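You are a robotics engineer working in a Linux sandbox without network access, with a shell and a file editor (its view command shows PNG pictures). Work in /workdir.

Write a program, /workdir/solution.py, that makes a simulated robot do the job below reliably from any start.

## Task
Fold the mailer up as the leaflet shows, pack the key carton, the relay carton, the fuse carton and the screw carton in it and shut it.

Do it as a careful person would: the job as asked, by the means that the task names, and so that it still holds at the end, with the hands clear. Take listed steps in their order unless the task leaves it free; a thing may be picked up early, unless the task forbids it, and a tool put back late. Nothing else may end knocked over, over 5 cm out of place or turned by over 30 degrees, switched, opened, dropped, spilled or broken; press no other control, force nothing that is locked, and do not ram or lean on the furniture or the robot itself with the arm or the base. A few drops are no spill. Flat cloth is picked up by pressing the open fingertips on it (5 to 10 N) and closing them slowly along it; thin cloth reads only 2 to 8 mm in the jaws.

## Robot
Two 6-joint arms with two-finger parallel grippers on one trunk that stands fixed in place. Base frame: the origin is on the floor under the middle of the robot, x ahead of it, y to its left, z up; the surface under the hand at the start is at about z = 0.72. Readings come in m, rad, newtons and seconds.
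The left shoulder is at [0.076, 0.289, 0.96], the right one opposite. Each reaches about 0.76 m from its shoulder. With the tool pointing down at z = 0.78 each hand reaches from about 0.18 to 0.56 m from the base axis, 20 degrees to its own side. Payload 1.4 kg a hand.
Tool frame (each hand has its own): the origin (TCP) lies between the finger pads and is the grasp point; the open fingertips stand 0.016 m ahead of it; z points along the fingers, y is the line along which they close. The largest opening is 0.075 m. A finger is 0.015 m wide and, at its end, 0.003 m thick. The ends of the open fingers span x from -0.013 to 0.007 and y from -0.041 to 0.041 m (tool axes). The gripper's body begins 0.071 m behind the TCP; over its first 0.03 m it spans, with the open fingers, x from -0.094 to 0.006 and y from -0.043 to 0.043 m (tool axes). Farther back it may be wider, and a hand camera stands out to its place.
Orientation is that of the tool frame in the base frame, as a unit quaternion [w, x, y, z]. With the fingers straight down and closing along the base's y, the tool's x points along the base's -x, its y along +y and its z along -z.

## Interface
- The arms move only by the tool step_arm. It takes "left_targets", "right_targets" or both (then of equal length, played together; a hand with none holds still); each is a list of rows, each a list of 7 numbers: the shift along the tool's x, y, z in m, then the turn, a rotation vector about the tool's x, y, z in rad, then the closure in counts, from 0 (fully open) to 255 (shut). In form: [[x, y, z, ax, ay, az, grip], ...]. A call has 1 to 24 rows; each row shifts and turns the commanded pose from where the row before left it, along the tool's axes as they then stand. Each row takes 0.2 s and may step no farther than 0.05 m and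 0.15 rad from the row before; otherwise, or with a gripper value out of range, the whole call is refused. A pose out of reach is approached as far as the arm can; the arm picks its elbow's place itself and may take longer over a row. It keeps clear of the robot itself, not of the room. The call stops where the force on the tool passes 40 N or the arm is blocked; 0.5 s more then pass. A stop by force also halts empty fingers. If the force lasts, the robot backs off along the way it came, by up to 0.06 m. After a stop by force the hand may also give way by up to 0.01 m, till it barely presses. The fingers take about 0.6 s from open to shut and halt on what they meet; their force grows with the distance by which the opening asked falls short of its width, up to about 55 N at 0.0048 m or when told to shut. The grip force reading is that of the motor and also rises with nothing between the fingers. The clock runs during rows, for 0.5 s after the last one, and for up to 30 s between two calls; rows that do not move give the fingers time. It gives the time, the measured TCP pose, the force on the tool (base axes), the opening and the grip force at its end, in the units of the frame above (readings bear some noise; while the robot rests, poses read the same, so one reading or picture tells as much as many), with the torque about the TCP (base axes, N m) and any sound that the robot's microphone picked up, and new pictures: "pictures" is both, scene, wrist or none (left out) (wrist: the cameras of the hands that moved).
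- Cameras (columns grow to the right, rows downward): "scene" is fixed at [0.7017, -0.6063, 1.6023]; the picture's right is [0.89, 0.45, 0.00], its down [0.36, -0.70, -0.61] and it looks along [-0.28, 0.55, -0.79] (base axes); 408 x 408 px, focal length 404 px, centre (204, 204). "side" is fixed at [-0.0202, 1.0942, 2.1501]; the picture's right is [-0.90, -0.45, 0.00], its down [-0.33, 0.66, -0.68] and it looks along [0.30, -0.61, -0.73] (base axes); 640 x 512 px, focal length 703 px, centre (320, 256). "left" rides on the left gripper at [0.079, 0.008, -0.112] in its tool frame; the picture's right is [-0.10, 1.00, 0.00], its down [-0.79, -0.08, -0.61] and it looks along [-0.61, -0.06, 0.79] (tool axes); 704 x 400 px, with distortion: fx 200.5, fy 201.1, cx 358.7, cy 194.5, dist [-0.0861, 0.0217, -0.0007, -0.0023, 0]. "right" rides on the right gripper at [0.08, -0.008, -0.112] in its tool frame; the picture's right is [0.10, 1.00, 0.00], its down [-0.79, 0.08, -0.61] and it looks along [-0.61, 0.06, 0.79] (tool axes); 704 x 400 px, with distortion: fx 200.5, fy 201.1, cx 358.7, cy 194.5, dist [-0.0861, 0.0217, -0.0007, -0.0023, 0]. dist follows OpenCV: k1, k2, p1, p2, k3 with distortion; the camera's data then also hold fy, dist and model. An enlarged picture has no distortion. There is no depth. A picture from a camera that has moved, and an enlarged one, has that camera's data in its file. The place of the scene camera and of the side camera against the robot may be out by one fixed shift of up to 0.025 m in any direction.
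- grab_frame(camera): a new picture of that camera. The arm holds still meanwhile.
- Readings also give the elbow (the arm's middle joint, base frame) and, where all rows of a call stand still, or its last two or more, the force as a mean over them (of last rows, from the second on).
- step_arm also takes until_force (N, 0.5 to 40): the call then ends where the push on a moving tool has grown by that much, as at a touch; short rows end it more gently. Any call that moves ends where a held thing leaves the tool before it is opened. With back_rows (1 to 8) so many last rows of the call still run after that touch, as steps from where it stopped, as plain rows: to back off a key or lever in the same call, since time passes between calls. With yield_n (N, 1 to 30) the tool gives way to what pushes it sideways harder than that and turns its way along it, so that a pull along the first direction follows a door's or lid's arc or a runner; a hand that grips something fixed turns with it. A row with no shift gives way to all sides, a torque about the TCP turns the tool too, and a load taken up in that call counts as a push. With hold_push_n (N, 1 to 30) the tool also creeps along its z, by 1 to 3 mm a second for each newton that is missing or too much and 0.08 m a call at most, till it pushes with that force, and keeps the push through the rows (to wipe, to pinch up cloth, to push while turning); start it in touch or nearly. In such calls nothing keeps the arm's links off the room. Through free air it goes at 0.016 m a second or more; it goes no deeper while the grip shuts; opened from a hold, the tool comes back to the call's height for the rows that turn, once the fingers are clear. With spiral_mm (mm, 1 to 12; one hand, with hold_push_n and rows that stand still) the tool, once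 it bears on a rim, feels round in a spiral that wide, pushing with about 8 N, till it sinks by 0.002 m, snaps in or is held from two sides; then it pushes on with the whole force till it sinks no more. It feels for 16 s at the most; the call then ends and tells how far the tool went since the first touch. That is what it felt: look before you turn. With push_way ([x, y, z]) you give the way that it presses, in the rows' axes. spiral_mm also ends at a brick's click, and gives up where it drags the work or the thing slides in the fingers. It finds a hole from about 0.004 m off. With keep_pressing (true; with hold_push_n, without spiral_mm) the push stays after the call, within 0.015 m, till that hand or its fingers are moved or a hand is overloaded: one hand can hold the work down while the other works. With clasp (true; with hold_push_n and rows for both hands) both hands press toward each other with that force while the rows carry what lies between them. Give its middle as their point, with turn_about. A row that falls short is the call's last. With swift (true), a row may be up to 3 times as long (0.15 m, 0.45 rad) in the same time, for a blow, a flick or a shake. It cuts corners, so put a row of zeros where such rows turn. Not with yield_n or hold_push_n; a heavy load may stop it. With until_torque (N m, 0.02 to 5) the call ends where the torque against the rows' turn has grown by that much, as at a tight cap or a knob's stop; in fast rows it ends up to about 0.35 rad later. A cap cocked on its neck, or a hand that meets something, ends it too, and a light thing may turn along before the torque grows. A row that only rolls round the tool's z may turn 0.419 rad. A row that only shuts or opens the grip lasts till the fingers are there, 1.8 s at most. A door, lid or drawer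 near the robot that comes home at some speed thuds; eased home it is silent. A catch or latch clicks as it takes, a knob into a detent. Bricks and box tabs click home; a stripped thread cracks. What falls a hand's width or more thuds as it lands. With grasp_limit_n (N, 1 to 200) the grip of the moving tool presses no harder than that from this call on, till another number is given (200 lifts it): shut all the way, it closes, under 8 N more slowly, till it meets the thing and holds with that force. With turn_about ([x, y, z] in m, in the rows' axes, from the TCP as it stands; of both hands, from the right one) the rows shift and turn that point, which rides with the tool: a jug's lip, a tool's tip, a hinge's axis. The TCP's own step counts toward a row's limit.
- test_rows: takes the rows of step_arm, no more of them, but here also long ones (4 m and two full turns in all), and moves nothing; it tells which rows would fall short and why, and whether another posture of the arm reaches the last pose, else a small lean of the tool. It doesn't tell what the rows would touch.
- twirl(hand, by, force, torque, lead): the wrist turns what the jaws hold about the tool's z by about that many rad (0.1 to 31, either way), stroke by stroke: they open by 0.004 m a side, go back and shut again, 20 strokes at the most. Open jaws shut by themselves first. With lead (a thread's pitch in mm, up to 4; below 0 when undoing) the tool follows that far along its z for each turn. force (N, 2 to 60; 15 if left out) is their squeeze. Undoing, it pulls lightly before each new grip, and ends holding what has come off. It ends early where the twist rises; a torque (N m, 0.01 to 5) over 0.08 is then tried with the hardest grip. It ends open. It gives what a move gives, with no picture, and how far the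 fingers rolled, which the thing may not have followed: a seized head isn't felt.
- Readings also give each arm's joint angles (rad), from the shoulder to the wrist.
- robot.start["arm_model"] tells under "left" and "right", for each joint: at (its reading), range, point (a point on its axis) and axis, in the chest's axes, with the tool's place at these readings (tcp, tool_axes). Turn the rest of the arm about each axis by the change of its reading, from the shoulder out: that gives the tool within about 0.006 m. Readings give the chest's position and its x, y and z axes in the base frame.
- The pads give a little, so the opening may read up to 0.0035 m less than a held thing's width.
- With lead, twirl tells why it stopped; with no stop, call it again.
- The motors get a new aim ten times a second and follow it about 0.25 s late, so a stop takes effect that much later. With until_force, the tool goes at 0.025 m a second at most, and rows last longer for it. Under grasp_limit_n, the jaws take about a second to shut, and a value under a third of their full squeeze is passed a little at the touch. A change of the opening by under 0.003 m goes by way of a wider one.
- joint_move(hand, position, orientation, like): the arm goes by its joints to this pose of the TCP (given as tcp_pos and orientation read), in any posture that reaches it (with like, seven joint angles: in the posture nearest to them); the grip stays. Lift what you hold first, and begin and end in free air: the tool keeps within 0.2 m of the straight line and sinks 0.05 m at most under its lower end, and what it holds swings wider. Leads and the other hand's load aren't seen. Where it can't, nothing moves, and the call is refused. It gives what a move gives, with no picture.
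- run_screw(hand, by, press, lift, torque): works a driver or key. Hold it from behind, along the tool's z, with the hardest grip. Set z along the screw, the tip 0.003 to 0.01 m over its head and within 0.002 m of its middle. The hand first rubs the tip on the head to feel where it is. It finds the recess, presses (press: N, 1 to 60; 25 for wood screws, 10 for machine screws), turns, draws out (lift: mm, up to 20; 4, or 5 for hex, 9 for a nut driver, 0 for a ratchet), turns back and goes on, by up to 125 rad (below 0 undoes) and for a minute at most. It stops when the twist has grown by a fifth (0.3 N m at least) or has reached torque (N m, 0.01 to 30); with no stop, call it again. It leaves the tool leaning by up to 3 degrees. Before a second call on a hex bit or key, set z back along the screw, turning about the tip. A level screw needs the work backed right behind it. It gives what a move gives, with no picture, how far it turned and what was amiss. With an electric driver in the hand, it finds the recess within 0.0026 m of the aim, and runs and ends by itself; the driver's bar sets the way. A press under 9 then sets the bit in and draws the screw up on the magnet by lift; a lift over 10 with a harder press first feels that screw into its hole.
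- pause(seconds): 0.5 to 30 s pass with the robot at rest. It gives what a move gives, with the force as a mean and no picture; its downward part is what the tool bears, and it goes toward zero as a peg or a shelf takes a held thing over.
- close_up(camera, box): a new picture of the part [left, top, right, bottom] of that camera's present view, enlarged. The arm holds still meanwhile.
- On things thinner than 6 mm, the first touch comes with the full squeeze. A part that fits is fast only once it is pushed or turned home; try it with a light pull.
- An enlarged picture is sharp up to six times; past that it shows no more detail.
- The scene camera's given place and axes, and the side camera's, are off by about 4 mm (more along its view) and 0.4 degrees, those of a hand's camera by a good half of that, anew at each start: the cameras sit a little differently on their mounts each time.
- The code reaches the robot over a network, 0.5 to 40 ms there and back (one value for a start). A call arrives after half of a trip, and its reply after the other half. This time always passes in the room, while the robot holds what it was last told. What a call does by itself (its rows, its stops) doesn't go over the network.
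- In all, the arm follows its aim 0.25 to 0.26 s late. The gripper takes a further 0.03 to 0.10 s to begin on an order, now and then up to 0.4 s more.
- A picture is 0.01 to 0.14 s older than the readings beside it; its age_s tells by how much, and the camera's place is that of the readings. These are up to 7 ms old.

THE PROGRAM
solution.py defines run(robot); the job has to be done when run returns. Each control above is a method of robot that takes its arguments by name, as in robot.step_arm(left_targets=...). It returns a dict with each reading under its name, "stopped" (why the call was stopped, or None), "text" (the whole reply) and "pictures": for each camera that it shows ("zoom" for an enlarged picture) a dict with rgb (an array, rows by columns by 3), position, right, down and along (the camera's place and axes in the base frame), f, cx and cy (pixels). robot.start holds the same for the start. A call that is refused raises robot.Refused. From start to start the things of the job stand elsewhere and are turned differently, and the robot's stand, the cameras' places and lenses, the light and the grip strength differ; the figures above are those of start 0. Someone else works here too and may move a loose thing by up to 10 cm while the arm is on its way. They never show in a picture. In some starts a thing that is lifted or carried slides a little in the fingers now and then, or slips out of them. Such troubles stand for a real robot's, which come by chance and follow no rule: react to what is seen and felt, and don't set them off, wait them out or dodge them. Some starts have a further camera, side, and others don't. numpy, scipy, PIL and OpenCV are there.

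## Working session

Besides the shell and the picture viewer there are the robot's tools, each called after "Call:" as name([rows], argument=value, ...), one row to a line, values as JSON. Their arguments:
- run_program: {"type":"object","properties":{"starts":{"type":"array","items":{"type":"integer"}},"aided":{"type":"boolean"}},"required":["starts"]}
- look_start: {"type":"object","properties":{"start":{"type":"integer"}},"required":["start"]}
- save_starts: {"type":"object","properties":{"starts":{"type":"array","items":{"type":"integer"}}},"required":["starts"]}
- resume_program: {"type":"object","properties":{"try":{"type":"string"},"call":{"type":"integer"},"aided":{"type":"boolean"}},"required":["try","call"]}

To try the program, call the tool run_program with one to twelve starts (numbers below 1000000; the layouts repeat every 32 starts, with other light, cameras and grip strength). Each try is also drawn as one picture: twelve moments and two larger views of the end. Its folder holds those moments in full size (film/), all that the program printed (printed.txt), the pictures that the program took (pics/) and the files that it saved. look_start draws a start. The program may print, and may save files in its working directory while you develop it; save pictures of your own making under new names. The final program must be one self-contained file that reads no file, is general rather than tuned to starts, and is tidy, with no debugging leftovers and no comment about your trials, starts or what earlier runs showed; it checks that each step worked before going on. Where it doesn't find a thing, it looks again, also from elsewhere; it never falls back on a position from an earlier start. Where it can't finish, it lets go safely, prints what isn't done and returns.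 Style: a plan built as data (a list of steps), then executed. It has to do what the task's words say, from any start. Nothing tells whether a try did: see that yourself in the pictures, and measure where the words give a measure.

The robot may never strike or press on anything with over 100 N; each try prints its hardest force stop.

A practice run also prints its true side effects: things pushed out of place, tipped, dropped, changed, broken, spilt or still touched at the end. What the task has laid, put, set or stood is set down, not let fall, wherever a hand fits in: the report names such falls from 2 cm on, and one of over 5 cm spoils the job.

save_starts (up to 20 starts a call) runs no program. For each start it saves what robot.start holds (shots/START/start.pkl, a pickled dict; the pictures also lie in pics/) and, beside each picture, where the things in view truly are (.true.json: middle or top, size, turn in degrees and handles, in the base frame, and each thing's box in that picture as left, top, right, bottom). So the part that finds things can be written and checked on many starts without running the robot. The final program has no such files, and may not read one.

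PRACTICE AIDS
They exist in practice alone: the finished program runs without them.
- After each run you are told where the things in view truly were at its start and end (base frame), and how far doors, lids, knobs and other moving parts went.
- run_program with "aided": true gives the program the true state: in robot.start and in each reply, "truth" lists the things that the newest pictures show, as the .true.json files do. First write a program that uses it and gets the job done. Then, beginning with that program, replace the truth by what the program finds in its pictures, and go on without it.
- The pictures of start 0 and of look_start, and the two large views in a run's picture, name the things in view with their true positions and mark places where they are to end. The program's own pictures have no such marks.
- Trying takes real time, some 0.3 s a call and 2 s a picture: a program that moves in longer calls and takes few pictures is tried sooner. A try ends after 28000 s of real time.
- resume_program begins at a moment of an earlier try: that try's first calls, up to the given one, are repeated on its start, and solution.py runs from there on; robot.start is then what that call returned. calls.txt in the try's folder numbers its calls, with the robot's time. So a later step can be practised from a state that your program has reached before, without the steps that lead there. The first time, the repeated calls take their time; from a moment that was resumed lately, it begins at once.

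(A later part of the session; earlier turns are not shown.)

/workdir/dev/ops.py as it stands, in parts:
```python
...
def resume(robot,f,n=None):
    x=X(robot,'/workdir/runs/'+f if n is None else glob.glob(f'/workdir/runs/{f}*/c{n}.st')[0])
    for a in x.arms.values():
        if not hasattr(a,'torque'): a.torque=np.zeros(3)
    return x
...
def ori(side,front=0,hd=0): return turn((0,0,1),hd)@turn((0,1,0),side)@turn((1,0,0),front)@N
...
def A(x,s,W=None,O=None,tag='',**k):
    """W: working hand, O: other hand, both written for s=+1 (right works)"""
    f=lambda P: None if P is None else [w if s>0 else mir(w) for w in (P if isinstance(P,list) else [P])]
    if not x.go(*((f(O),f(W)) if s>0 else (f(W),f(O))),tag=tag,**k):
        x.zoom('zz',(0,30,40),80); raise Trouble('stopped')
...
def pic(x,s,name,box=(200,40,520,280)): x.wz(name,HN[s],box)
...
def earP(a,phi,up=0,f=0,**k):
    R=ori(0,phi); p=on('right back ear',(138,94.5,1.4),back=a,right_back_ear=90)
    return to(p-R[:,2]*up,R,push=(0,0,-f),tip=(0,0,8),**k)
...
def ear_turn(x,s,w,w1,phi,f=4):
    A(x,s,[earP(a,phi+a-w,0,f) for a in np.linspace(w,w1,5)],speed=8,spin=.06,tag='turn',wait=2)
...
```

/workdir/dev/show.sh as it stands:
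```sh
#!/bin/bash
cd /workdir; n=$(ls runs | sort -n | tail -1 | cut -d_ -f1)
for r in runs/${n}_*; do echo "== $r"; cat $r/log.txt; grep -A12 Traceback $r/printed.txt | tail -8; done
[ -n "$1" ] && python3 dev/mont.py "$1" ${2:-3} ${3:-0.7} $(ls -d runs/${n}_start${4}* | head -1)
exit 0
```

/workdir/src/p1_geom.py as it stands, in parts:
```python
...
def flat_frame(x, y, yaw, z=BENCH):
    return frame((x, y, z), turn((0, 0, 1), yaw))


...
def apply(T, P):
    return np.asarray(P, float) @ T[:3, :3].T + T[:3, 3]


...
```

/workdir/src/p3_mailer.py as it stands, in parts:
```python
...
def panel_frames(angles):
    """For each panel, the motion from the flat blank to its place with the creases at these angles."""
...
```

```bash
cd /workdir; cat src/p1_geom.py src/p2_arm.py src/p3_mailer.py src/p6_rig.py
```

```text
import cv2
import numpy as np
from scipy.optimize import least_squares
from scipy.spatial.transform import Rotation

# ---------------------------------------------------------------- geometry

HANDS = ('left', 'right')
BENCH = 720.0


def sin(a):
    return np.sin(np.radians(a))


def cos(a):
    return np.cos(np.radians(a))


def unit(v):
    v = np.asarray(v, float)
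    return v / (np.linalg.norm(v, axis=-1, keepdims=True) + 1e-12)


def turn(axis, degrees):
    return Rotation.from_rotvec(unit(axis) * np.radians(degrees)).as_matrix()


def frame(p=(0, 0, 0), R=np.eye(3)):
    T = np.eye(4)
    T[:3, :3], T[:3, 3] = R, p
    return T


def flat_frame(x, y, yaw, z=BENCH):
    return frame((x, y, z), turn((0, 0, 1), yaw))


def yaw_of(T):
    return np.degrees(np.arctan2(T[1, 0], T[0, 0]))


def wrap(a, period=360):
    return (a + period / 2) % period - period / 2


def inv(T):
    return frame(-T[:3, :3].T @ T[:3, 3], T[:3, :3].T)


def apply(T, P):
    return np.asarray(P, float) @ T[:3, :3].T + T[:3, 3]


def twist(v):
    return frame(v[:3], Rotation.from_rotvec(v[3:6]).as_matrix())


def untwist(T):
    return np.r_[T[:3, 3], Rotation.from_matrix(T[:3, :3]).as_rotvec()]


def blend(A, B, t):
    return A @ twist(untwist(inv(A) @ B) * t)


def tool(z, fin):
    """Orientation with the fingers along z and their fins (the tool's -x) toward `fin`."""
    z = unit(z)
    x = unit(z * (z @ fin) - np.asarray(fin, float))
    return np.column_stack([x, np.cross(z, x), z])


def leaning(tilt, toward, fin):
    """Fingers `tilt` degrees off straight down, tips toward heading `toward`, fins toward heading `fin`."""
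    return turn((sin(toward), -cos(toward), 0), tilt) @ tool((0, 0, -1), (cos(fin), sin(fin), 0))

# ---------------------------------------------------------------- arms

JOINTS = [0, 1, 3, 4, 5, 6]
STIFFNESS = np.array([80, 80, 80, 10, 10, 10]) * 1e3      # N mm / rad
FLEX = np.array([.5, .5, 4, 4, 4, 4]) * 1e-6              # rad / N mm, beyond the encoders
DRAG = np.array([4, 13, 8, 6, 8, 6]) * 1e-3               # rad by which friction holds a joint back
LINK_MASS = np.array([1.3, 1, .45, .4, .65])
OPEN = 75.0
TIP = np.array([1., 0, 16])


def read_pose(reply, hand):
    w, x, y, z = reply[hand + '_orientation']
    return frame(np.array(reply[hand + '_tcp_pos']) * 1e3, Rotation.from_quat([x, y, z, w]).as_matrix())


class Arm:
    """One arm: its kinematics, what calibration adds to them, and the command that it holds."""

    def __init__(self, start, hand):
        model, chest = start['arm_model'][hand], np.array(start['chest position'])
        self.hand, self.side = hand, 1 if hand == 'right' else -1
        self.at, self.range = np.array(model['at'])[JOINTS], np.array(model['range'])[JOINTS]
        self.points, self.axes = (np.array(model['point'])[JOINTS] + chest) * 1e3, unit(np.array(model['axis'])[JOINTS])
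        self.home = frame((np.array(model['tcp']) + chest) * 1e3, Rotation.from_matrix(np.array(model['tool_axes']).T).as_matrix())
        self.skew = [np.cross(np.eye(3), a) for a in self.axes]
        self.nominal_mount = frame((79.5, -7.75 * self.side, -111.3),
                                   Rotation.from_euler('xyz', (-37.74, 0, 90 - 5.585 * self.side), degrees=True).as_matrix())
        self.mount, self.offset, self.gain = self.nominal_mount, np.zeros(6), np.zeros(6)
        self.drag, self.bias, self.way = DRAG, np.zeros(6), np.zeros(6)
        self.opening, self.tip = OPEN, TIP
        self.read(start)
        self.restart(start)

    def read(self, reply):
        self.q = np.array(reply[self.hand + '_joint angles'])[JOINTS]
        self.gap = reply[self.hand + '_finger_gap'] * 1e3
        self.force, self.torque = np.array(reply[self.hand + '_force']), np.array(reply[self.hand + '_torque']) * 1e3

    def restart(self, reply):
        """Take up the command from where the arm stands."""
        self.sent, self.aim, self.goal, self.push = read_pose(reply, self.hand), self.pose(), self.q.copy(), np.zeros(3)

    def chain(self, q):
        R, p, axes, points = np.eye(3), np.zeros(3), [], []
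        for d, axis, point, K in zip(q - self.at, self.axes, self.points, self.skew):
            axes.append(R @ axis)
            points.append(R @ point + p)
            R = R @ (np.eye(3) + np.sin(d) * K + (1 - np.cos(d)) * K @ K)
            p = points[-1] - R @ point
        return frame(p, R) @ self.home, np.array(axes), np.array(points)

    def jacobian(self, q):
        T, axes, points = self.chain(q)
        return T, np.vstack([np.cross(axes, T[:3, 3] - points).T, axes.T])

    def gravity(self, q):
        T, A, P = self.chain(q)
        centres = np.array([(P[1] + P[2]) / 2, (P[2] + P[3]) / 2, P[4], P[5], apply(T, (-40, 0, -80))])
        levers = np.array([np.zeros(3)] + [LINK_MASS[j - 1:] @ (centres[j - 1:] - P[j]) for j in range(1, 6)])
        return 9.81 * (A[:, 1] * levers[:, 0] - A[:, 0] * levers[:, 1])

    def error(self, q):
        """By how much the joints truly stand beyond the readings q."""
        return self.offset + self.gain * (q - self.at) + FLEX * self.gravity(q)

    def pose(self):
        """Where the tool truly is."""
        load = self.jacobian(self.q)[1].T @ np.r_[self.force, self.torque] * (np.linalg.norm(self.force) > 6)
        return self.chain(self.q + self.error(self.q) + FLEX * load / 2)[0]

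    def solve(self, T, q):
        """Readings at which the tool is truly at T, and the miss in mm."""
        q = q + self.error(q)
        for _ in range(40):
            A, J = self.jacobian(q)
            e = np.r_[T[:3, 3] - A[:3, 3], Rotation.from_matrix(T[:3, :3] @ A[:3, :3].T).as_rotvec() * 200]
            if np.abs(e).max() < .05:
                break
            J[3:] *= 200
            d = J.T @ np.linalg.solve(J @ J.T + 100 * np.eye(6), e)
            q = q + d * min(1, .5 / np.abs(d).max())
        return q - self.error(q - self.error(q)), np.abs(e).max()

    def room(self, q):
        """How far, in rad, the joints are from their stops and the elbow from straight."""
        return min((q - self.range[:, 0]).min(), (self.range[:, 1] - q).min(), q[2] - .4)

    def reach(self, T):
        q, miss = self.solve(T, self.at)
        return self.room(q) if miss < 1 else -1 - miss / 100

    def command(self, T, push):
        """The pose to send so that the soft joints bring the tool to T with its tip pushing so."""
        q, _ = self.solve(T, self.goal)
        self.way, self.goal = np.clip(self.way + (q - self.goal) / .002, -1, 1), q
        A, J = self.jacobian(q)
        torque = J.T @ np.r_[push, np.cross(A[:3, :3] @ self.tip, push)]
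        return self.chain(q + self.way * self.drag + self.bias + torque * (1 / STIFFNESS + FLEX / 2))[0]

# ---------------------------------------------------------------- the mailer
# Its frame: the origin under the middle of the floor, x to the right, y toward the lid.

CARD = 2.8


def mirrored(outline):
    return [(-x, y) for x, y in outline][::-1]


def make_panels():
    """name: (parent, a point of the crease, its direction, outline on the flat blank)."""
    def whole(half):
        return half + mirrored(half)
    ear = [(100, 64.3), (153, 64.3), (157, 68.3), (157, 106), (133, 119.3), (100, 121.7)]
    panels = {
        'floor': (None, None, None, whole([(103.2, -61.5), (103.2, 61.5)])),
        'front': ('floor', (0, -61.5), (-1, 0), whole([(0, -114), (7, -117), (10, -124), (100, -124), (100, -61.5)])[1:]),
        'back': ('floor', (0, 61.5), (1, 0), whole([(100, 61.5), (100, 124.4)])),
        'lid': ('back', (0, 124.4), (1, 0), whole([(92.4, 124.4), (92.4, 244.1)])),
        'tuck': ('lid', (0, 244.1), (1, 0), whole([(87.3, 244.1), (87.3, 278), (84.5, 288), (77, 296.5), (65, 300)]))}
    for name, parent, outline in (
            ('front ear', 'front', [(x, -y) for x, y in ear][::-1]),
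            ('back ear', 'back', ear),
            ('wing', 'lid', [(92.4, 126.7), (106, 130.4), (119, 138.8), (131, 154), (145.4, 176.5), (145.4, 218), (92.4, 236.6)]),
            ('outer', 'floor', [(103.2, -62.7), (166.4, -62.7), (166.4, 62.7), (103.2, 62.7)]),
            ('top', '{} outer', [(166.4, -58.7), (173.2, -58.4), (173.2, 58.4), (166.4, 58.7)]),
            ('inner', '{} top', [(173.2, -58.4), (233.4, -55.7), (233.4, 55.7), (173.2, 58.4)])):
        for side, hand in zip((-1, 1), HANDS):
            panels[f'{hand} {name}'] = (parent.format(hand), (side * outline[0][0], 0), (0, -side),
                                        outline if side > 0 else mirrored(outline))
    return panels


PANELS = make_panels()
NAMES = list(PANELS)
SLOTS = [[(x + dx, y + dy) for dx, dy in ((-2.1, -12.7), (-2.1, 12.7), (2.1, 12.7), (2.1, -12.7))]
         for x in (-96.5, 96.5) for y in (-31.8, 31.8)]


def panel_frames(angles):
    """For each panel, the motion from the flat blank to its place with the creases at these angles."""
    frames = {'floor': np.eye(4)}
    for name, (parent, point, way, _) in list(PANELS.items())[1:]:
        a, K, c = angles.get(name, 0), np.array([[0, 0, way[1]], [0, 0, -way[0]], [-way[1], way[0], 0]]), np.array([*point, CARD / 2])
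        R = np.eye(3) + sin(a) * K + (1 - cos(a)) * K @ K
        frames[name] = frames[parent] @ frame(c - R @ c, R)
    return frames


def on_crease(name, m):
    for child, (parent, point, way, outline) in list(PANELS.items())[1:]:
        k = 0 if way[1] else 1
        span = [v[1 - k] for v in outline if v[k] == point[k]]
        if name in (child, parent) and abs(m[k] - point[k]) < .01 and min(span) <= m[1 - k] <= max(span):
            return True
    return False


def make_edges(step=4):
    """Points along all outlines: panel, x, y, direction, whether on a crease."""
    rows = []
    for i, name in enumerate(NAMES):
        for loop in [PANELS[name][3]] + (SLOTS if name == 'floor' else []):
            for a, b in zip(np.array(loop, float), np.roll(loop, -1, 0)):
                n = int(np.linalg.norm(b - a) / step)
                for t in (np.arange(n) + .5) / max(n, 1):
                    m = a + (b - a) * t
                    if abs(m[0]) > 233 and 19 < abs(m[1]) < 44:
                        m[0] = np.copysign(236.3, m[0])
                    rows.append([i, *m, *unit(b - a), on_crease(name, m)])
    return np.array(rows)


EDGES = make_edges()

# ---------------------------------------------------------------- moving


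class Trouble(Exception):
    """A step cannot be done."""


def to(p=None, R=None, push=(0, 0, 0), opening=None, tip=None, speed=None):
    """A waypoint: where the tool's point `tip` goes, the tool's orientation, its push in N and the opening."""
    return dict(p=p, R=R, push=np.array(push, float), opening=opening, tip=tip, speed=speed)


def rows_between(A, B, opening):
    v = untwist(inv(A) @ B)
    n = int(max(np.linalg.norm(v[:3]) / 49, np.linalg.norm(v[3:]) / .148)) + 1
    grip = int(round(255 * (1 - opening / OPEN)))
    return [[*map(float, Rotation.from_rotvec(-v[3:] * i / n).apply(v[:3] / n / 1e3)), *map(float, v[3:] / n), grip] for i in range(n)]


class Rig:
    """The robot: both arms, moved along waypoints, and its cameras."""

    def __init__(self, robot):
        self.robot = robot
        self.arms = {h: Arm(robot.start, h) for h in HANDS}
        self.clicks, self.lags = 0, []

    def call(self, control, **arguments):
        reply = getattr(self.robot, control)(**arguments)
        if 'left_tcp_pos' in reply:
            for arm in self.arms.values():
                arm.read(reply)
        return reply

    def views(self, reply):
        return [View(picture, self.arms.get(name)) for name, picture in reply['pictures'].items()]

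    def look(self, *cameras):
        return [self.views(self.call('grab_frame', camera=c))[0] for c in cameras]

    def rows(self, arm, path, place, speed, spin):
        rows = []
        for point in path:
            arm.tip = arm.tip if point['tip'] is None else np.array(point['tip'], float)
            arm.opening = arm.opening if point['opening'] is None else point['opening']
            A, push = arm.aim @ frame(arm.tip), place[:3, :3] @ point['push']
            B = frame(A[:3, 3] if point['p'] is None else apply(place, point['p']),
                      A[:3, :3] if point['R'] is None else place[:3, :3] @ point['R'])
            v = untwist(inv(A) @ B)
            n = int(max(np.linalg.norm(v[:3]) / (point['speed'] or speed), np.linalg.norm(v[3:]) / spin,
                        np.linalg.norm(push - arm.push) / 4) * .999) + 1
            for t in np.arange(1, n + 1) / n:
                arm.aim = blend(A, B, t) @ frame(-arm.tip)
                command = arm.command(arm.aim, arm.push + (push - arm.push) * t)
                rows += rows_between(arm.sent, command, arm.opening)
                arm.sent = command
            arm.push = push
        return rows

    def move(self, place, paths, speed=35, spin=.13, wait=1, **options):
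        """Play waypoints, given per hand in the frame `place`. Tells whether they ran to their end."""
        rows = {h: self.rows(self.arms[h], p if isinstance(p, list) else [p], place, speed, spin) for h, p in paths.items()}
        n = max(map(len, rows.values())) + wait
        for r in rows.values():
            r += [[0] * 6 + r[-1][6:]] * (n - len(r))
        for i in range(0, n, 24):
            reply = self.call('step_arm', **{h + '_targets': r[i:i + 24] for h, r in rows.items()}, **options)
            if reply['stopped'] or 'out of reach' in reply['text']:
                for arm in self.arms.values():
                    arm.restart(reply)
                return False
        return True
```

```bash
cd /workdir; cat src/p4_see.py; cat dev/chk.py; cat runs/038_start28/log.txt; ls runs/038_start28; cat dev/mont.py
```

```text
# ---------------------------------------------------------------- pictures


class View:
    """A picture with its camera; `pose` is the camera's place in the base frame."""

    def __init__(self, picture, arm=None):
        self.arm, self.rgb = arm, picture['rgb']
        self.image = cv2.GaussianBlur(self.rgb.astype(np.float32), (0, 0), .6)
        self.focal = np.array([picture['f'], picture.get('fy', picture['f'])])
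        self.centre = np.array([picture['cx'], picture['cy']]) - .5
        self.dist = picture.get('dist')
        if arm:
            self.q, self.gap, self.pose = arm.q, arm.gap, arm.pose() @ arm.mount
        else:
            axes = np.column_stack([picture['right'], picture['down'], picture['along']])
            self.pose = frame(np.array(picture['position']) * 1e3, Rotation.from_matrix(axes).as_matrix())

    def project(self, P):
        """Pixels of points given in the camera's frame."""
        x, y = np.moveaxis(np.clip(P[..., :2] / np.maximum(P[..., 2:], 1), -3, 3), -1, 0)
        if self.dist is not None:
            k1, k2, p1, p2 = self.dist[:4]
            r = x * x + y * y
            s = 1 + k1 * r + k2 * r * r
            x, y = x * s + 2 * p1 * x * y + p2 * (r + 2 * x * x), y * s + p1 * (r + 2 * y * y) + 2 * p2 * x * y
        return np.stack([x, y], -1) * self.focal + self.centre

    def holds(self, P, border=3):
        u = self.project(P)
        return (P[..., 2] > 20) & (u > border).all(-1) & (u < np.array(self.rgb.shape[1::-1]) - 1 - border).all(-1)

    def sample(self, u):
        flat = u.reshape(-1, 2).astype(np.float32)
        padded = np.vstack([flat, np.zeros((-len(flat) % 256 + 256, 2), np.float32)]).reshape(-1, 256, 2)
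        values = cv2.remap(self.image, padded, None, cv2.INTER_LINEAR, borderMode=cv2.BORDER_REPLICATE)
        return values.reshape(-1, 3)[:len(flat)].reshape(*u.shape[:-1], 3)

    def outline(self, P, D):
        """Pixels and picture normals of edge points P with directions D, in the camera's frame."""
        u = self.project(P)
        t = unit(self.project(P + D * .1) - u)
        return u, np.stack([-t[..., 1], t[..., 0]], -1)


def warmth(rgb):
    """Above 0 on card, below 0 on the bench."""
    return (rgb[..., 0] - rgb[..., 2]) / (rgb.sum(-1) + 30)


def is_card(rgb):
    r, g, b = np.moveaxis(rgb, -1, 0)
    return (warmth(rgb) > .07) & (g - b > .25 * (r - b)) & (g - b < .85 * (r - b))


def find_blank(views, near=None):
    """Match the blank's shape to the card and bench colours of the views, laid out on the bench."""
    cell, half = (5, 64) if near is None else (3, 106)
    centre, span = (np.array([400, -80]), 70) if near is None else (near[:2, 3], 22)
    grid = np.moveaxis(np.mgrid[-span - half:span + half + 1, -span - half:span + half + 1], 0, -1) * cell + centre
    points = np.dstack([grid, np.full(grid.shape[:2], BENCH + CARD)])
    votes = np.zeros(grid.shape[:2], np.float32)
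    for view in views:
        P = apply(inv(view.pose), points)
        rgb = view.sample(view.project(P))
        votes += view.holds(P) * (is_card(rgb) * 1. - (warmth(rgb) < -.06))
    best = []
    for yaw in np.arange(-180, 180, 3) if near is None else yaw_of(near) + np.arange(-18, 19, 1.5):
        shape = np.zeros((2 * half + 1,) * 2, np.uint8)
        for panel in PANELS.values():
            corners = np.array(panel[3]) @ turn((0, 0, 1), yaw)[:2, :2].T / cell + half
            cv2.fillPoly(shape, [np.round(corners[:, ::-1] * 16).astype(np.int32)], 1, shift=4)
        rim = cv2.dilate(shape, np.ones((int(50 / cell) | 1,) * 2)) - shape
        score = cv2.matchTemplate(np.clip(votes, -1, 1), shape - rim.astype(np.float32), cv2.TM_CCORR) / shape.sum()
        i, j = np.unravel_index(score.argmax(), score.shape)
        best.append((score[i, j], *(centre + (np.array([i, j]) - span) * cell), yaw))
    score, x, y, yaw = max(best)
    return flat_frame(x, y, yaw), score


def fit_flat(view, place):
    """The flat blank's pose in the camera's frame, its information matrix and the number of edge points found."""
    cut = EDGES[EDGES[:, 5] == 0]
    P, D = np.c_[cut[:, 1:3], np.full(len(cut), CARD)], np.c_[cut[:, 3:5], np.zeros(len(cut))]
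    T = inv(view.pose) @ place
    for radius in (20, 14, 10, 6, 4, 3, 2, 2):
        u, n = view.outline(apply(T, P), D @ T[:3, :3].T)
        s = np.arange(-radius - 3, radius + 3.01, .5)
        v = view.sample(u[:, None] + n[:, None] * s[:, None])
        drop = v[:, 4:-8, 0] - v[:, 8:-4, 0]
        edge = is_card(v[:, 2:-10]) & ((warmth(v[:, 12:]) < -.05) | (radius < 5) & (v[:, 9:-3, 0] < .6 * v[:, 2:-10, 0]))
        score = drop * edge * np.exp(-.35 * (s[6:-6] / radius) ** 2)
        k, rows = score.argmax(1), np.arange(len(P))
        found = (score[rows, k] > 15) & (k > 0) & (k < score.shape[1] - 1) & view.holds(apply(T, P))
        if found.sum() < 40:
            return T, np.zeros((6, 6)), 0
        k = np.clip(k, 1, score.shape[1] - 2)
        a, b, c = drop[rows, k - 1], drop[rows, k], drop[rows, k + 1]
        target = (u * n).sum(1) + s[6:-6][k] + .5 * np.clip(.5 * (a - c) / (a - 2 * b + c - 1e-6), -1, 1)

        def miss(A):
            return ((view.project(apply(A, P)) * n).sum(1) - target)[found]
        for _ in range(3):
            r = miss(T)
            J = np.stack([(miss(twist(e * 1e-4) @ T) - r) * 1e4 for e in np.eye(6)], 1)
            weight = 1 / (1 + (r / max(.5, radius / 3)) ** 2)
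            info = J.T @ (J * weight[:, None])
            T = twist(-np.linalg.solve(info + np.diag([1e-2] * 3 + [1e2] * 3), J.T @ (weight * r))) @ T
    return T, info, int((np.abs(r) < .7).sum())


FINGER_OUTLINE = np.array([(3, 9.1, -8), (3, 7, 4), (3, 3.6, 22), (3, 0, 16), (-4.7, 0, 16), (-14, 0, 6), (-23, 0, -6)])


def sight_fingers(view):
    """How far the camera sits from its nominal place on the hand, from the outline of the open fingers."""
    t = (np.arange(5)[:, None, None] + .5) / 5
    steps = np.diff(FINGER_OUTLINE, axis=0)
    P, D = (FINGER_OUTLINE[:-1] + t * steps + (0, OPEN / 2, 0)).reshape(-1, 3), np.tile(steps, (5, 1))
    P, D = np.vstack([P, P * (1, -1, 1)]), unit(np.vstack([D, D * (-1, 1, -1)]))
    T = inv(view.arm.nominal_mount)

    def outline(shift):
        return view.outline(apply(T, P - shift), D @ T[:3, :3].T)
    u, n = outline(np.zeros(3))
    shifts = np.mgrid[-13:14, -13:14].reshape(2, -1).T
    inside, outside = (view.sample(u + shifts[:, None] + k * n) for k in (-1.5, 1.5))
    score = np.minimum(np.linalg.norm(outside - inside, axis=-1), 60) - 2 * np.maximum(np.ptp(inside, axis=-1) - 20, 0)
    target = u + np.repeat(shifts[score.reshape(len(shifts), 2, -1).sum(2).argmax(0)], len(P) // 2, 0)
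    shift = least_squares(lambda d: (outline(d)[0] - target).ravel(), np.zeros(3)).x
    s = np.arange(-2.5, 2.51, .1)
    for _ in range(2):
        u, n = outline(shift)
        line = u[:, None] + n[:, None] * s[:, None]
        contrast = np.linalg.norm(view.sample(line + .7 * n[:, None]) - view.sample(line - .7 * n[:, None]), axis=-1)
        target, found = (u * n).sum(1) + s[contrast.argmax(1)], contrast.max(1) > 15
        shift = least_squares(lambda d: ((outline(d)[0] * n).sum(1) - target) * found, shift, loss='cauchy', f_scale=.5).x
    return shift


def calibrate(arms, sights, place):
    """Fit both arms' joint offsets, gains and camera mounts, and the blank's place, to sights of the flat blank."""
    fingers = {h: np.median([sight_fingers(v) for v, _, _ in sights if v.arm is arms[h]], 0) for h in HANDS}
    floor = np.diag(np.r_[[.4] * 3, [.002] * 3] ** 2)
    terms = [(v, T, v.arm.gravity(v.q), np.linalg.cholesky(np.linalg.inv(np.linalg.inv(info) + floor)).T) for v, T, info in sights]
    spread = np.r_[[.1] * 6, [.015] * 6, [.4] * 3, [.004] * 3]

    rest = {h: (arm.jacobian(arm.at)[1], arm.gravity(arm.at)) for h, arm in arms.items()}

    def unpack(x):
        sets = {}
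        for h, p in zip(HANDS, x[3:].reshape(2, -1) * spread):
            nominal = arms[h].nominal_mount
            sets[h] = p[:6], p[6:12], frame(nominal[:3, 3] + fingers[h] + p[12:15], nominal[:3, :3]) @ twist(np.r_[0, 0, 0, p[15:]])
        return place @ flat_frame(*x[:3], z=0), sets

    def misses(x):
        M, sets = unpack(x)
        out = [x[3:], x[:3] / (20, 20, 5)]
        for h, (J, load) in rest.items():
            out.append(J @ (sets[h][0] + FLEX * load) / (4, 6, 3, .04, .04, .04))
        for view, T, load, root in terms:
            offset, gain, mount = sets[view.arm.hand]
            out.append(root @ untwist(inv(view.arm.chain(view.q + offset + gain * (view.q - view.arm.at) + FLEX * load)[0] @ mount) @ M @ inv(T)))
        return np.concatenate(out)
    fit = least_squares(misses, np.zeros(39), loss='soft_l1', f_scale=2, max_nfev=15)
    place, sets = unpack(fit.x)
    for h in HANDS:
        arms[h].offset, arms[h].gain, arms[h].mount = sets[h]
    return place, np.sqrt(np.mean(fit.fun[51:] ** 2))

import sys; sys.path.insert(0,'/workdir/dev')
from lib import *
from scipy.spatial import cKDTree
def boxpts(lo,hi,st=8):
    g=[np.linspace(a,b,max(2,int((b-a)/st)+1)) for a,b in zip(lo,hi)]
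    P=np.stack(np.meshgrid(*g,indexing='ij'),-1).reshape(-1,3)
    return P[(np.isclose(P,lo)|np.isclose(P,hi)).any(1)]
def cyl(a,b,r,st=10):
    a,b=np.array(a,float),np.array(b,float); d=unit(b-a); u=unit(np.cross(d,(0.3,0.5,0.8))); v=np.cross(d,u)
    return np.array([a+(b-a)*t+r*(u*cos(k)+v*sin(k)) for t in np.linspace(0,1,int(np.linalg.norm(b-a)/st)+2) for k in range(0,360,24)])
_F=[]
for z in np.arange(16,-60,-3.):
    xm=np.interp(-z,[-16,-6,6,25,38,47,50],[-5,-14,-23,-42,-56,-74,-94]); th=np.interp(-z,[-16,-4,8,55],[3,7,9,28])
    for x in np.linspace(6.5,xm,int((6.5-xm)/4)+2):
        for y in (0,th): _F.append((x,y,z))
_F=np.array(_F)
_B=np.vstack([boxpts((-94,-43,-83),(6,43,-60)),cyl((-44,0,-83),(-44,0,-150),29),boxpts((64,-24,-142),(108,24,-98)),boxpts((-15,-12,-135),(64,12,-120))])
def hand(gap): 
    f=_F+(0,gap/2,0); return np.vstack([f,f*(1,-1,1)]),_B
def armpts(a,T,q):
    _,A,P=a.chain(q+a.error(q))
    return np.vstack([cyl(P[5],P[4],32),cyl(P[4],P[3],34),cyl(P[3],P[2],32,20),cyl(P[4]-A[4]*35,P[4]+A[4]*35,30),cyl(P[3]-A[3]*38,P[3]+A[3]*38,30)])
def panel_dist(P,ang,skip=()):
    out={}
    for n,T in panel_frames(ang).items():
        if n in skip: continue
        Q=apply(inv(T),P); O=np.array(PANELS[n][3],float); A,B=O,np.roll(O,-1,0)
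        d=Q[:,None,:2]-A; e=B-A; t=np.clip((d*e).sum(-1)/((e*e).sum(-1)+1e-9),0,1); dd=np.linalg.norm(d-t[...,None]*e,axis=-1).min(1)
        ins=((((A[:,1]>Q[:,1,None])!=(B[:,1]>Q[:,1,None]))&(Q[:,0,None]<A[:,0]+(Q[:,1,None]-A[:,1])*e[:,0]/(e[:,1]+1e-12))).sum(1)%2)==1
        out[n]=np.hypot(np.where(ins,0,dd),Q[:,2]-1.4)-1.4
    return out
def ab(n): return {'floor':'fl','front':'F','back':'B'}.get(n) or (n if ' ' not in n else ''.join(w[0] for w in n.split()))
class C:
    def __init__(s,x0=385,y0=-60,yaw=-90,start=28):
        st=load(start); s.arms={h:Arm(st,h) for h in HANDS}; s.M=flat_frame(x0,y0,yaw); s.ims=[]
    def check(s,ang,L=None,R=None,tag='',draw=False,thr=12):
        """L,R=(p,R,gap,tip)"""
        o=tag+' '; pts={}
        for h,w in zip(HANDS,(L,R)):
            if w is None: continue
            p,Rm,gap,tip=w; a=s.arms[h]; T=frame(p,Rm)@frame(-np.array(tip,float)); q,miss=a.solve(s.M@T,a.at); f,b=hand(gap)
            f,b=apply(T,f),apply(T,b); l=apply(inv(s.M),armpts(a,None,q)); pts[h]=np.vstack([f,b,l]); room=a.room(q)
            k=np.argmin(np.minimum(q-a.range[:,0],a.range[:,1]-q))
            o+=f"| {h[0].upper()} room {room:.2f}{'(j%d)'%k if room<.15 else ''}{' MISS%.0f'%miss if miss>1 else ''} "
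            far=np.linalg.norm(f-p,axis=1)>14
            for nm,P in(('f',f[far]),('b',np.vstack([b,l]))):
                for n,d in panel_dist(P,ang).items():
                    if d.min()<(thr if nm=='b' else 3): o+=f"{nm}:{ab(n)}={d.min():.0f} "
            if b[:,2].min()<12: o+=f'bench={b[:,2].min():.0f} '
            W=apply(s.M,pts[h][:len(f)+len(b)+200]); d=np.hypot(np.maximum(W[:,0]-160,0),np.maximum(np.abs(W[:,2]-870)-20,0)).min()
            if d<25: o+=f'plat={d:.0f} '
        if len(pts)==2: o+=f"| hands={cKDTree(pts['left']).query(pts['right'])[0].min():.0f}"
        print(o)
        if draw: s.draw(ang,pts,tag)
    def draw(s,ang,pts,tag):
        row=[]
        for U in (np.array([[1,0,0],[0,-1,0]]),np.array([[1,0,0],[0,0,-1]]),np.array([[0,1,0],[0,0,-1]])):
            im=np.full((330,470,3),255,np.uint8); c=np.array([235,190 if U[1,1] else 310]); f=lambda P:(P@U.T*.85+c).round().astype(int)
            for h,P in pts.items():
                u=f(P); u=u[(u>=0).all(1)&(u<(470,330)).all(1)]; im[u[:,1],u[:,0]]=(0,0,255) if h=='left' else (220,0,0)
            for n,T in panel_frames(ang).items(): cv2.polylines(im,[f(apply(T,[(*v,1.4) for v in PANELS[n][3]])).astype(np.int32)],True,(0,130,0),1)
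            cv2.putText(im,tag,(4,14),0,.45,(0,0,0)); row.append(im)
        s.ims+=row
    def show(s): grid(s.ims,3)
def both(**k): return {f'{h} {n.replace("_"," ")}':v for n,v in k.items() for h in HANDS}
if __name__=='__main__':
    c=C(); a=c.arms['right']; T,A,P=a.chain(a.at); print(apply(inv(T),P)); print(A@T[:3,:3]); print(a.range, a.at, P)
#157 press L[-102,39,53] e[-2,-6,4] F[-2,-3,8] gap2.3 
#158 edge R[226,-14,3] e[2,-2,1] F[3,0,-2] 
#159 35 R[197,-16,66] e[-4,-4,1] F[2,1,-1] 
#160 92 R[104,-16,116] e[0,-4,-1] F[1,0,-2] 
    z3 B=60 lbe=90 lfe=86 rfe=88 riw=19 row=78 rwt=8 M[-5,-1,2],-0,0
#162 60 R[60,-17,94] e[-1,-5,-1] F[2,-1,3] 
    z4 lbe=90 lfe=86 rbe=98 rfe=106 riw=30 row=93 rwt=25 M[-5,-1,1],-0,0
#164 turn L[-99,18,38] e[1,-5,4] F[0,-1,12] gap2.3 
#165 press L[-99,18,38] e[1,-6,4] F[0,-1,13] gap2.3 
    z4b lbe=90 lfe=86 rbe=94 rfe=91 riw=30 rlw=8 row=90 rwt=29 M[-5,-1,1],-0,0
    z4c lbe=90 lfe=86 rbe=94 rfe=91 riw=30 rlw=8 row=90 rwt=29 M[-5,-1,1],-0,0
#168 95 R[48,-16,67] e[-4,-4,0] F[-1,1,3] 
    z5 lbe=90 lfe=86 rbe=90 rfe=91 riw=59 row=90 rwt=38 M[-5,-1,1],-0,0
#170 140 R[72,-16,31] e[6,-4,-2] F[1,-1,3] 
    z6 lbe=90 lfe=86 rbe=90 rfe=89 riw=113 row=89 rwt=38 M[-5,-1,1],-0,0
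#172 180 R[98,-14,25] e[3,-2,6] F[-1,-4,11] gap8.0 
    z7 lbe=90 lfe=86 rbe=90 rfe=90 riw=124 row=90 rwt=55 M[-4,-1,1],-0,0
    z8 lbe=90 lfe=86 rbe=90 rfe=90 riw=124 row=90 rwt=55 M[-4,-1,1],-0,0
c157.st
c158.st
c159.st
c160.st
c161.st
c162.st
c163.st
c164.st
c165.st
c166.st
c167.st
c168.st
c169.st
c170.st
c171.st
c172.st
c173.st
c174.st
calls.txt
film
film.png
full.txt
log.txt
pics
printed.txt
solution.py
z3.png
z4.png
z4b.png
z4c.png
z5.png
z6.png
z7.png
z8.png
import sys,glob,cv2,numpy as np,os
# usage: mont.py pattern cols scale [rundir]
pat=sys.argv[1]; cols=int(sys.argv[2]); sc=float(sys.argv[3])
run=sys.argv[4] if len(sys.argv)>4 else max(glob.glob('/workdir/runs/*'),key=lambda p:int(os.path.basename(p).split('_')[0]))
fs=sum([sorted(glob.glob(run+'/'+p)) for p in pat.split(',')],[])
ims=[]
for f in fs:
    im=cv2.imread(f); im=(255*(im/255.)**0.8).astype(np.uint8); im=cv2.resize(im,None,fx=sc,fy=sc,interpolation=cv2.INTER_AREA if sc<1 else cv2.INTER_CUBIC)
    cv2.putText(im,os.path.basename(f)[:-4],(3,14),0,0.5,(0,255,255),1); ims.append(im)
hh=ims[0].shape[0]; ims=[cv2.resize(i,None,fx=min(1,ims[0].shape[1]*1.4/i.shape[1]),fy=min(1,ims[0].shape[1]*1.4/i.shape[1]),interpolation=cv2.INTER_AREA) for i in ims]
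H=max(i.shape[0] for i in ims); W=max(i.shape[1] for i in ims)
o=np.zeros((H*((len(ims)+cols-1)//cols),W*cols,3),np.uint8)
for k,i in enumerate(ims): o[k//cols*H:k//cols*H+i.shape[0],k%cols*W:k%cols*W+i.shape[1]]=i
cv2.imwrite('/workdir/v/a.png',o); print(run,len(ims),o.shape)
```

```bash
cd /workdir; python3 dev/mont.py 'z[5-8].png' 2 0.8 runs/038_start28
```

```text
runs/038_start28 4 (636, 1126, 3)
```

View /workdir/v/a.png

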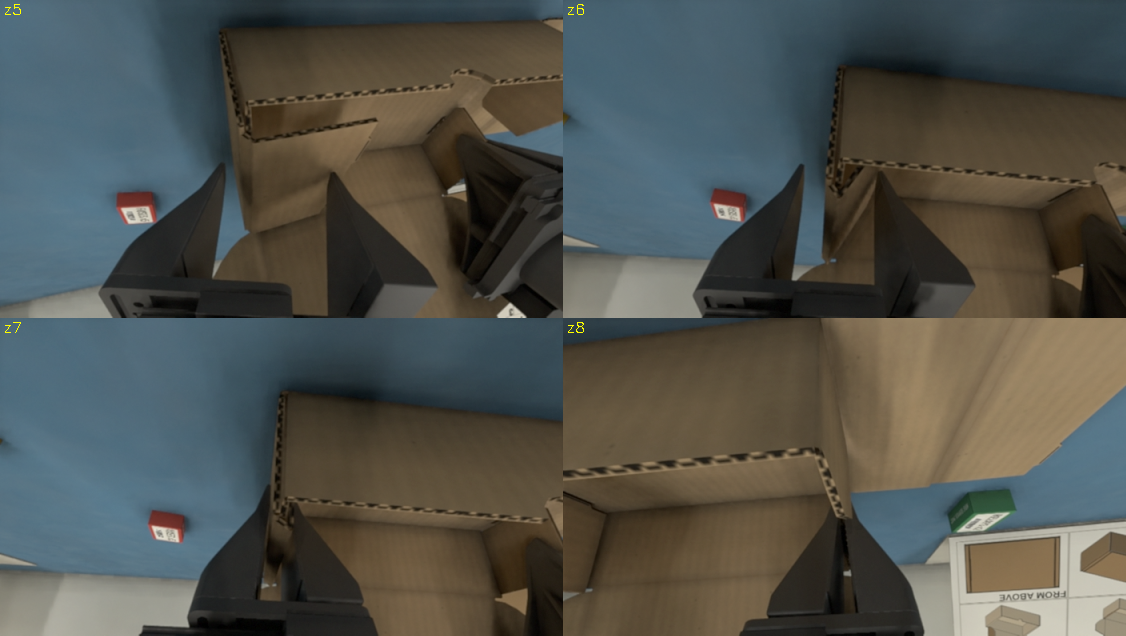

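```bash
cd /workdir; cat >> dev/ops.py <<'E'
def e3(t,i,r,f=2.5,gap=0,side=0,drag=0):
    T=panel_frames({'right outer':90,'right top':t,'right inner':i})['right inner']
    return to(apply(T,(173.2+r,-12,0)),ori(side,28),push=T[:3,2]*f+T[:3,0]*drag,opening=gap,tip=(1,gap/2,16))
E
cat > solution.py <<'E'
import sys; sys.path.insert(0,'/workdir/dev')
from ops import *
def run(robot):
    x=resume(robot,'038',169); s=1
    A(x,s,[e3(38,55,30,2,55,15),e3(38,55,15,3,50,12)],speed=5,tag='near'); pic(x,s,'z1')
    A(x,s,[e3(60,50,14,7,45,10),e3(90,45,14,8,40,5)],speed=3,tag='top',wait=2); pic(x,s,'z2')
    A(x,s,[e3(90,52,25,5,38,0,2),e3(90,62,38,4,34,0,2)],speed=4,tag='150'); pic(x,s,'z3')
    A(x,s,[e3(90,72,44,3,24,0,2),e3(90,82,46,3,16,0,2)],speed=4,tag='172'); pic(x,s,'z4')
    A(x,s,[e3(90,90,46,0,0,0,4)],speed=4,tag='180',wait=3); pic(x,s,'z5')
    A(x,s,[e3(90,90,46,0,30,0,0)|dict(tip=(1,0,16))],speed=4,tag='open',wait=3); pic(x,s,'z6')
E
```

```text
(no output)
```

Call:
resume_program(try="038_start28", call=169, aided=true)

```text
start 28: the program crashed; ended at 329 s after 6 calls; force stops 1, the hardest at 44 N; side effects: kit box left back ear is still touched; kit box right inner is still touched; kit box lid is still touched; picture: runs/039_start28/film.png
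truly, at the start (base frame, m): mailer middle [0.373, -0.12, 0.721], turned -91.0 degrees; key carton middle [0.305, 0.154, 0.728], turned -101.0 degrees; mailer inside top [0.377, -0.12, 0.723], turned -91.0 degrees; relay carton middle [0.5, 0.094, 0.73], turned -6.0 degrees; fuse carton middle [0.466, -0.332, 0.728], turned -17.0 degrees; screw carton middle [0.334, -0.416, 0.728], turned -169.0 degrees; mailer left front ear middle [0.283, 0.009, 0.721], turned to -0.0 degrees (shut 90.0, open 0.0); mailer left outer wall middle [0.375, 0.015, 0.721], turned to 0.0 degrees (shut 90.0, open 0.0); mailer left wall top middle [0.376, 0.05, 0.721], turned to 0.0 degrees (shut 90.0, open 0.0); mailer right front ear middle [0.28, -0.246, 0.721], turned to -0.0 degrees (shut 90.0, open 0.0); mailer front wall middle [0.28, -0.119, 0.721], turned to 0.0 degrees (shut 90.0, open 0.0); mailer right outer wall middle [0.371, -0.255, 0.721], turned to 0.0 degrees (shut 90.0, open 0.0); mailer left inner wall middle [0.376, 0.084, 0.721], turned to 0.0 degrees (shut 90.0, open 0.0); mailer right wall top middle [0.371, -0.29, 0.721], turned to 0.0 degrees (shut 90.0, open 0.0); mailer right inner wall middle [0.37, -0.324, 0.721], turned to 0.0 degrees (shut 90.0, open 0.0); mailer right back ear middle [0.463, -0.249, 0.721], turned to 0.0 degrees (shut 90.0, open 0.0)
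truly, at the end (base frame, m): mailer middle [0.377, -0.12, 0.722], turned -94.0 degrees; key carton middle [0.305, 0.154, 0.728], turned -101.0 degrees; mailer inside top [0.381, -0.121, 0.723], turned -94.0 degrees; relay carton middle [0.5, 0.094, 0.73], turned -6.0 degrees; fuse carton middle [0.466, -0.332, 0.728], turned -17.0 degrees; screw carton middle [0.334, -0.416, 0.728], turned -169.0 degrees; mailer right wall top middle [0.369, -0.229, 0.787], turned to 31.9 degrees (shut 90.0, open 0.0); mailer left back ear middle [0.417, -0.023, 0.751], turned to 90.3 degrees (shut 90.0, open 0.0); mailer right inner wall middle [0.371, -0.199, 0.779], turned to 85.3 degrees (shut 90.0, open 0.0); mailer right front ear middle [0.33, -0.218, 0.756], turned to 89.4 degrees (shut 90.0, open 0.0); mailer right outer wall middle [0.369, -0.227, 0.753], turned to 83.5 degrees (shut 90.0, open 0.0); mailer left front ear middle [0.344, -0.016, 0.756], turned to 85.6 degrees (shut 90.0, open 0.0); mailer left outer wall middle [0.386, 0.014, 0.722], turned to 0.4 degrees (shut 90.0, open 0.0); mailer right back ear middle [0.403, -0.223, 0.751], turned to 89.2 degrees (shut 90.0, open 0.0); mailer left wall top middle [0.388, 0.049, 0.722], turned to -0.0 degrees (shut 90.0, open 0.0); mailer right lid wing middle [0.429, -0.239, 0.846], turned to 14.1 degrees (shut 90.0, open 0.0)
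truly, parts that move: mailer left front ear turns from 90 (shut) to 0 (open) degrees: -0 at the start, -0 to 85.6 on the way, 85.6 at the end; mailer left outer wall turns from 90 (shut) to 0 (open) degrees: 0 at the start, 0 to 0.5 on the way, 0.4 at the end; mailer left wall top turns from 90 (shut) to 0 (open) degrees: 0 at the start, 0 to 0 on the way, -0 at the end; mailer right front ear turns from 90 (shut) to 0 (open) degrees: -0 at the start, -0 to 106.3 on the way, 89.4 at the end; mailer front wall turns from 90 (shut) to 0 (open) degrees: 0 at the start, 0 to 0 on the way, 0 at the end; mailer right outer wall turns from 90 (shut) to 0 (open) degrees: 0 at the start, 0 to 92.9 on the way, 83.5 at the end; mailer left inner wall turns from 90 (shut) to 0 (open) degrees: 0 at the start, 0 to 0 on the way, 0 at the end; mailer right wall top turns from 90 (shut) to 0 (open) degrees: 0 at the start, 0 to 38.5 on the way, 31.9 at the end
Traceback (most recent call last):
  File "solution.py", line 7, in run
    A(x,s,[e3(90,52,25,5,38,0,2),e3(90,62,38,4,34,0,2)],speed=4,tag='150'); pic(x,s,'z3')
    ~^^^^^^^^^^^^^^^^^^^^^^^^^^^^^^^^^^^^^^^^^^^^^^^^^^^^^^^^^^^^^^^^^^^^^
  File "/workdir/dev/ops.py", line 42, in A
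    x.zoom('zz',(0,30,40),80); raise Trouble('stopped')
                               ^^^^^^^^^^^^^^^^^^^^^^^^
lib.Trouble: stopped
```

```bash
cd /workdir; dev/show.sh 'z*.png' 3 0.7
```

```text
== runs/039_start28
#170 near R[78,-15,74] e[-6,-3,4] F[-3,-1,1] 
    z1 lbe=90 lfe=86 rbe=89 rfe=88 riw=55 rlw=6 row=86 rwt=37 M[-5,-1,1],-0,0
#172 top R[83,-13,65] e[-2,-1,9] F[-3,-4,17] 
    z2 lbe=90 lfe=86 rbe=89 rfe=93 riw=82 rlw=13 row=82 rwt=33 M[-5,-1,1],-0,0
#174 150 R[78,-14,63] e[0,0,0] F[0,-1,3] STOP row 7 (right hand): the force on the tool passed its limit at 44 N (the reading
    zz lbe=90 lfe=86 rbe=89 rfe=89 riw=85 rlw=14 row=84 rwt=32 M[-5,0,2],-0,0
  File "solution.py", line 7, in run
    A(x,s,[e3(90,52,25,5,38,0,2),e3(90,62,38,4,34,0,2)],speed=4,tag='150'); pic(x,s,'z3')
    ~^^^^^^^^^^^^^^^^^^^^^^^^^^^^^^^^^^^^^^^^^^^^^^^^^^^^^^^^^^^^^^^^^^^^^
  File "/workdir/dev/ops.py", line 42, in A
    x.zoom('zz',(0,30,40),80); raise Trouble('stopped')
                               ^^^^^^^^^^^^^^^^^^^^^^^^
lib.Trouble: stopped
runs/039_start28 3 (286, 1479, 3)
```

View /workdir/v/a.png

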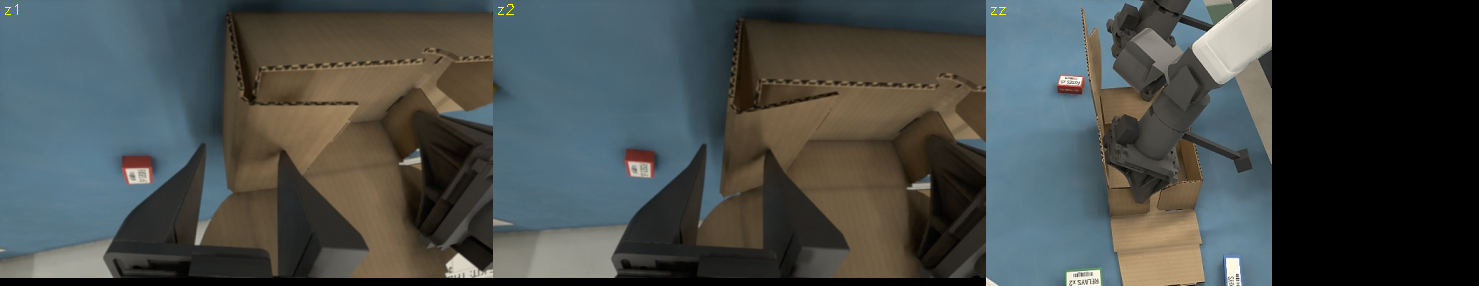

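```bash
cd /workdir; cat >> dev/ops.py <<'E'
def e3(t,i,r,f=2.5,gap=0,side=0,drag=0,off=0):
    T=panel_frames({'right outer':90,'right top':t,'right inner':i})['right inner']
    return to(apply(T,(173.2+r,-12,-off)),ori(side,28),push=T[:3,2]*f+T[:3,0]*drag,opening=gap,tip=(1,gap/2,16))
E
cat > solution.py <<'E'
import sys; sys.path.insert(0,'/workdir/dev')
from ops import *
def run(robot):
    x=resume(robot,'038',161); s=1; x.M=x.M@flat_frame(-2,0,0,0)
    A(x,s,[e3(5,10,35,1,0,25,0,4),e3(5,10,14,1,0,25,0,4)],speed=8,tag='down'); pic(x,s,'z0')
    A(x,s,[e3(20,18,14,6,0,25,1,3),e3(45,20,14,7,0,25,1,3)],speed=3,tag='45',wait=2); pic(x,s,'z1')
    ear_turn(x,-1,60,90,2,8); A(x,-1,earP(90,32,0,12),tag='press',wait=2); pic(x,1,'z2')
    A(x,s,[e3(65,22,14,7,0,22,2,2),e3(90,22,14,8,0,18,3,1)],speed=3,tag='90',wait=2); pic(x,s,'z3')
    A(x,s,[e3(90,30,22,5,15,12,2),e3(90,45,32,4,30,5,2),e3(90,60,42,3,30,0,2)],speed=4,tag='150'); pic(x,s,'z4')
    A(x,s,[e3(90,72,44,3,24,0,2),e3(90,82,46,3,16,0,2)],speed=4,tag='172'); pic(x,s,'z5')
    A(x,s,[e3(90,90,46,0,0,0,4)],speed=4,tag='180',wait=3); pic(x,s,'z6')
    A(x,s,[e3(90,90,46,0,30,0,0)|dict(tip=(1,0,16))],speed=4,tag='open',wait=3); pic(x,s,'z7')
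E
```

```text
(no output)
```

Call:
resume_program(try="038_start28", call=161, aided=true)

```text
start 28: the program crashed; ended at 326 s after 11 calls; force stops 1, the hardest at 42 N; side effects: kit box left back ear is still touched; kit box right inner is still touched; kit box lid is still touched; picture: runs/040_start28/film.png
truly, at the start (base frame, m): mailer middle [0.373, -0.12, 0.721], turned -91.0 degrees; key carton middle [0.305, 0.154, 0.728], turned -101.0 degrees; mailer inside top [0.377, -0.12, 0.723], turned -91.0 degrees; relay carton middle [0.5, 0.094, 0.73], turned -6.0 degrees; fuse carton middle [0.466, -0.332, 0.728], turned -17.0 degrees; screw carton middle [0.334, -0.416, 0.728], turned -169.0 degrees; mailer left front ear middle [0.283, 0.009, 0.721], turned to -0.0 degrees (shut 90.0, open 0.0); mailer left outer wall middle [0.375, 0.015, 0.721], turned to 0.0 degrees (shut 90.0, open 0.0); mailer left wall top middle [0.376, 0.05, 0.721], turned to 0.0 degrees (shut 90.0, open 0.0); mailer right front ear middle [0.28, -0.246, 0.721], turned to -0.0 degrees (shut 90.0, open 0.0); mailer front wall middle [0.28, -0.119, 0.721], turned to 0.0 degrees (shut 90.0, open 0.0); mailer right outer wall middle [0.371, -0.255, 0.721], turned to 0.0 degrees (shut 90.0, open 0.0); mailer left inner wall middle [0.376, 0.084, 0.721], turned to 0.0 degrees (shut 90.0, open 0.0); mailer right wall top middle [0.371, -0.29, 0.721], turned to 0.0 degrees (shut 90.0, open 0.0); mailer right inner wall middle [0.37, -0.324, 0.721], turned to 0.0 degrees (shut 90.0, open 0.0); mailer right back ear middle [0.463, -0.249, 0.721], turned to 0.0 degrees (shut 90.0, open 0.0)
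truly, at the end (base frame, m): mailer middle [0.375, -0.119, 0.721], turned -94.0 degrees; key carton middle [0.305, 0.154, 0.728], turned -101.0 degrees; mailer inside top [0.379, -0.12, 0.723], turned -94.0 degrees; relay carton middle [0.5, 0.094, 0.73], turned -6.0 degrees; fuse carton middle [0.466, -0.332, 0.728], turned -17.0 degrees; screw carton middle [0.334, -0.416, 0.728], turned -169.0 degrees; mailer left back ear middle [0.416, -0.022, 0.751], turned to 90.2 degrees (shut 90.0, open 0.0); mailer right inner wall middle [0.371, -0.185, 0.791], turned to 38.8 degrees (shut 90.0, open 0.0); mailer right wall top middle [0.368, -0.219, 0.787], turned to 46.9 degrees (shut 90.0, open 0.0); mailer left outer wall middle [0.386, 0.015, 0.722], turned to 0.5 degrees (shut 90.0, open 0.0); mailer left front ear middle [0.338, -0.014, 0.759], turned to 85.6 degrees (shut 90.0, open 0.0); mailer right front ear middle [0.323, -0.212, 0.759], turned to 98.5 degrees (shut 90.0, open 0.0); mailer right outer wall middle [0.368, -0.222, 0.753], turned to 91.0 degrees (shut 90.0, open 0.0); mailer left wall top middle [0.388, 0.05, 0.722], turned to -0.0 degrees (shut 90.0, open 0.0); mailer right back ear middle [0.404, -0.212, 0.751], turned to 110.0 degrees (shut 90.0, open 0.0); mailer right lid wing middle [0.429, -0.239, 0.845], turned to 7.7 degrees (shut 90.0, open 0.0)
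truly, parts that move: mailer left front ear turns from 90 (shut) to 0 (open) degrees: -0 at the start, -0 to 85.6 on the way, 85.6 at the end; mailer left outer wall turns from 90 (shut) to 0 (open) degrees: 0 at the start, 0 to 0.5 on the way, 0.5 at the end; mailer left wall top turns from 90 (shut) to 0 (open) degrees: 0 at the start, 0 to 0 on the way, -0 at the end; mailer right front ear turns from 90 (shut) to 0 (open) degrees: -0 at the start, -0 to 141.5 on the way, 98.5 at the end; mailer front wall turns from 90 (shut) to 0 (open) degrees: 0 at the start, 0 to 0 on the way, 0 at the end; mailer right outer wall turns from 90 (shut) to 0 (open) degrees: 0 at the start, 0 to 100.6 on the way, 91 at the end; mailer left inner wall turns from 90 (shut) to 0 (open) degrees: 0 at the start, 0 to 0 on the way, 0 at the end; mailer right wall top turns from 90 (shut) to 0 (open) degrees: 0 at the start, 0 to 46.9 on the way, 46.9 at the end
Traceback (most recent call last):
  File "solution.py", line 9, in run
    A(x,s,[e3(90,30,22,5,15,12,2),e3(90,45,32,4,30,5,2),e3(90,60,42,3,30,0,2)],speed=4,tag='150'); pic(x,s,'z4')
    ~^^^^^^^^^^^^^^^^^^^^^^^^^^^^^^^^^^^^^^^^^^^^^^^^^^^^^^^^^^^^^^^^^^^^^^^^^^^^^^^^^^^^^^^^^^^^
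  File "/workdir/dev/ops.py", line 42, in A
    x.zoom('zz',(0,30,40),80); raise Trouble('stopped')
                               ^^^^^^^^^^^^^^^^^^^^^^^^
lib.Trouble: stopped
```

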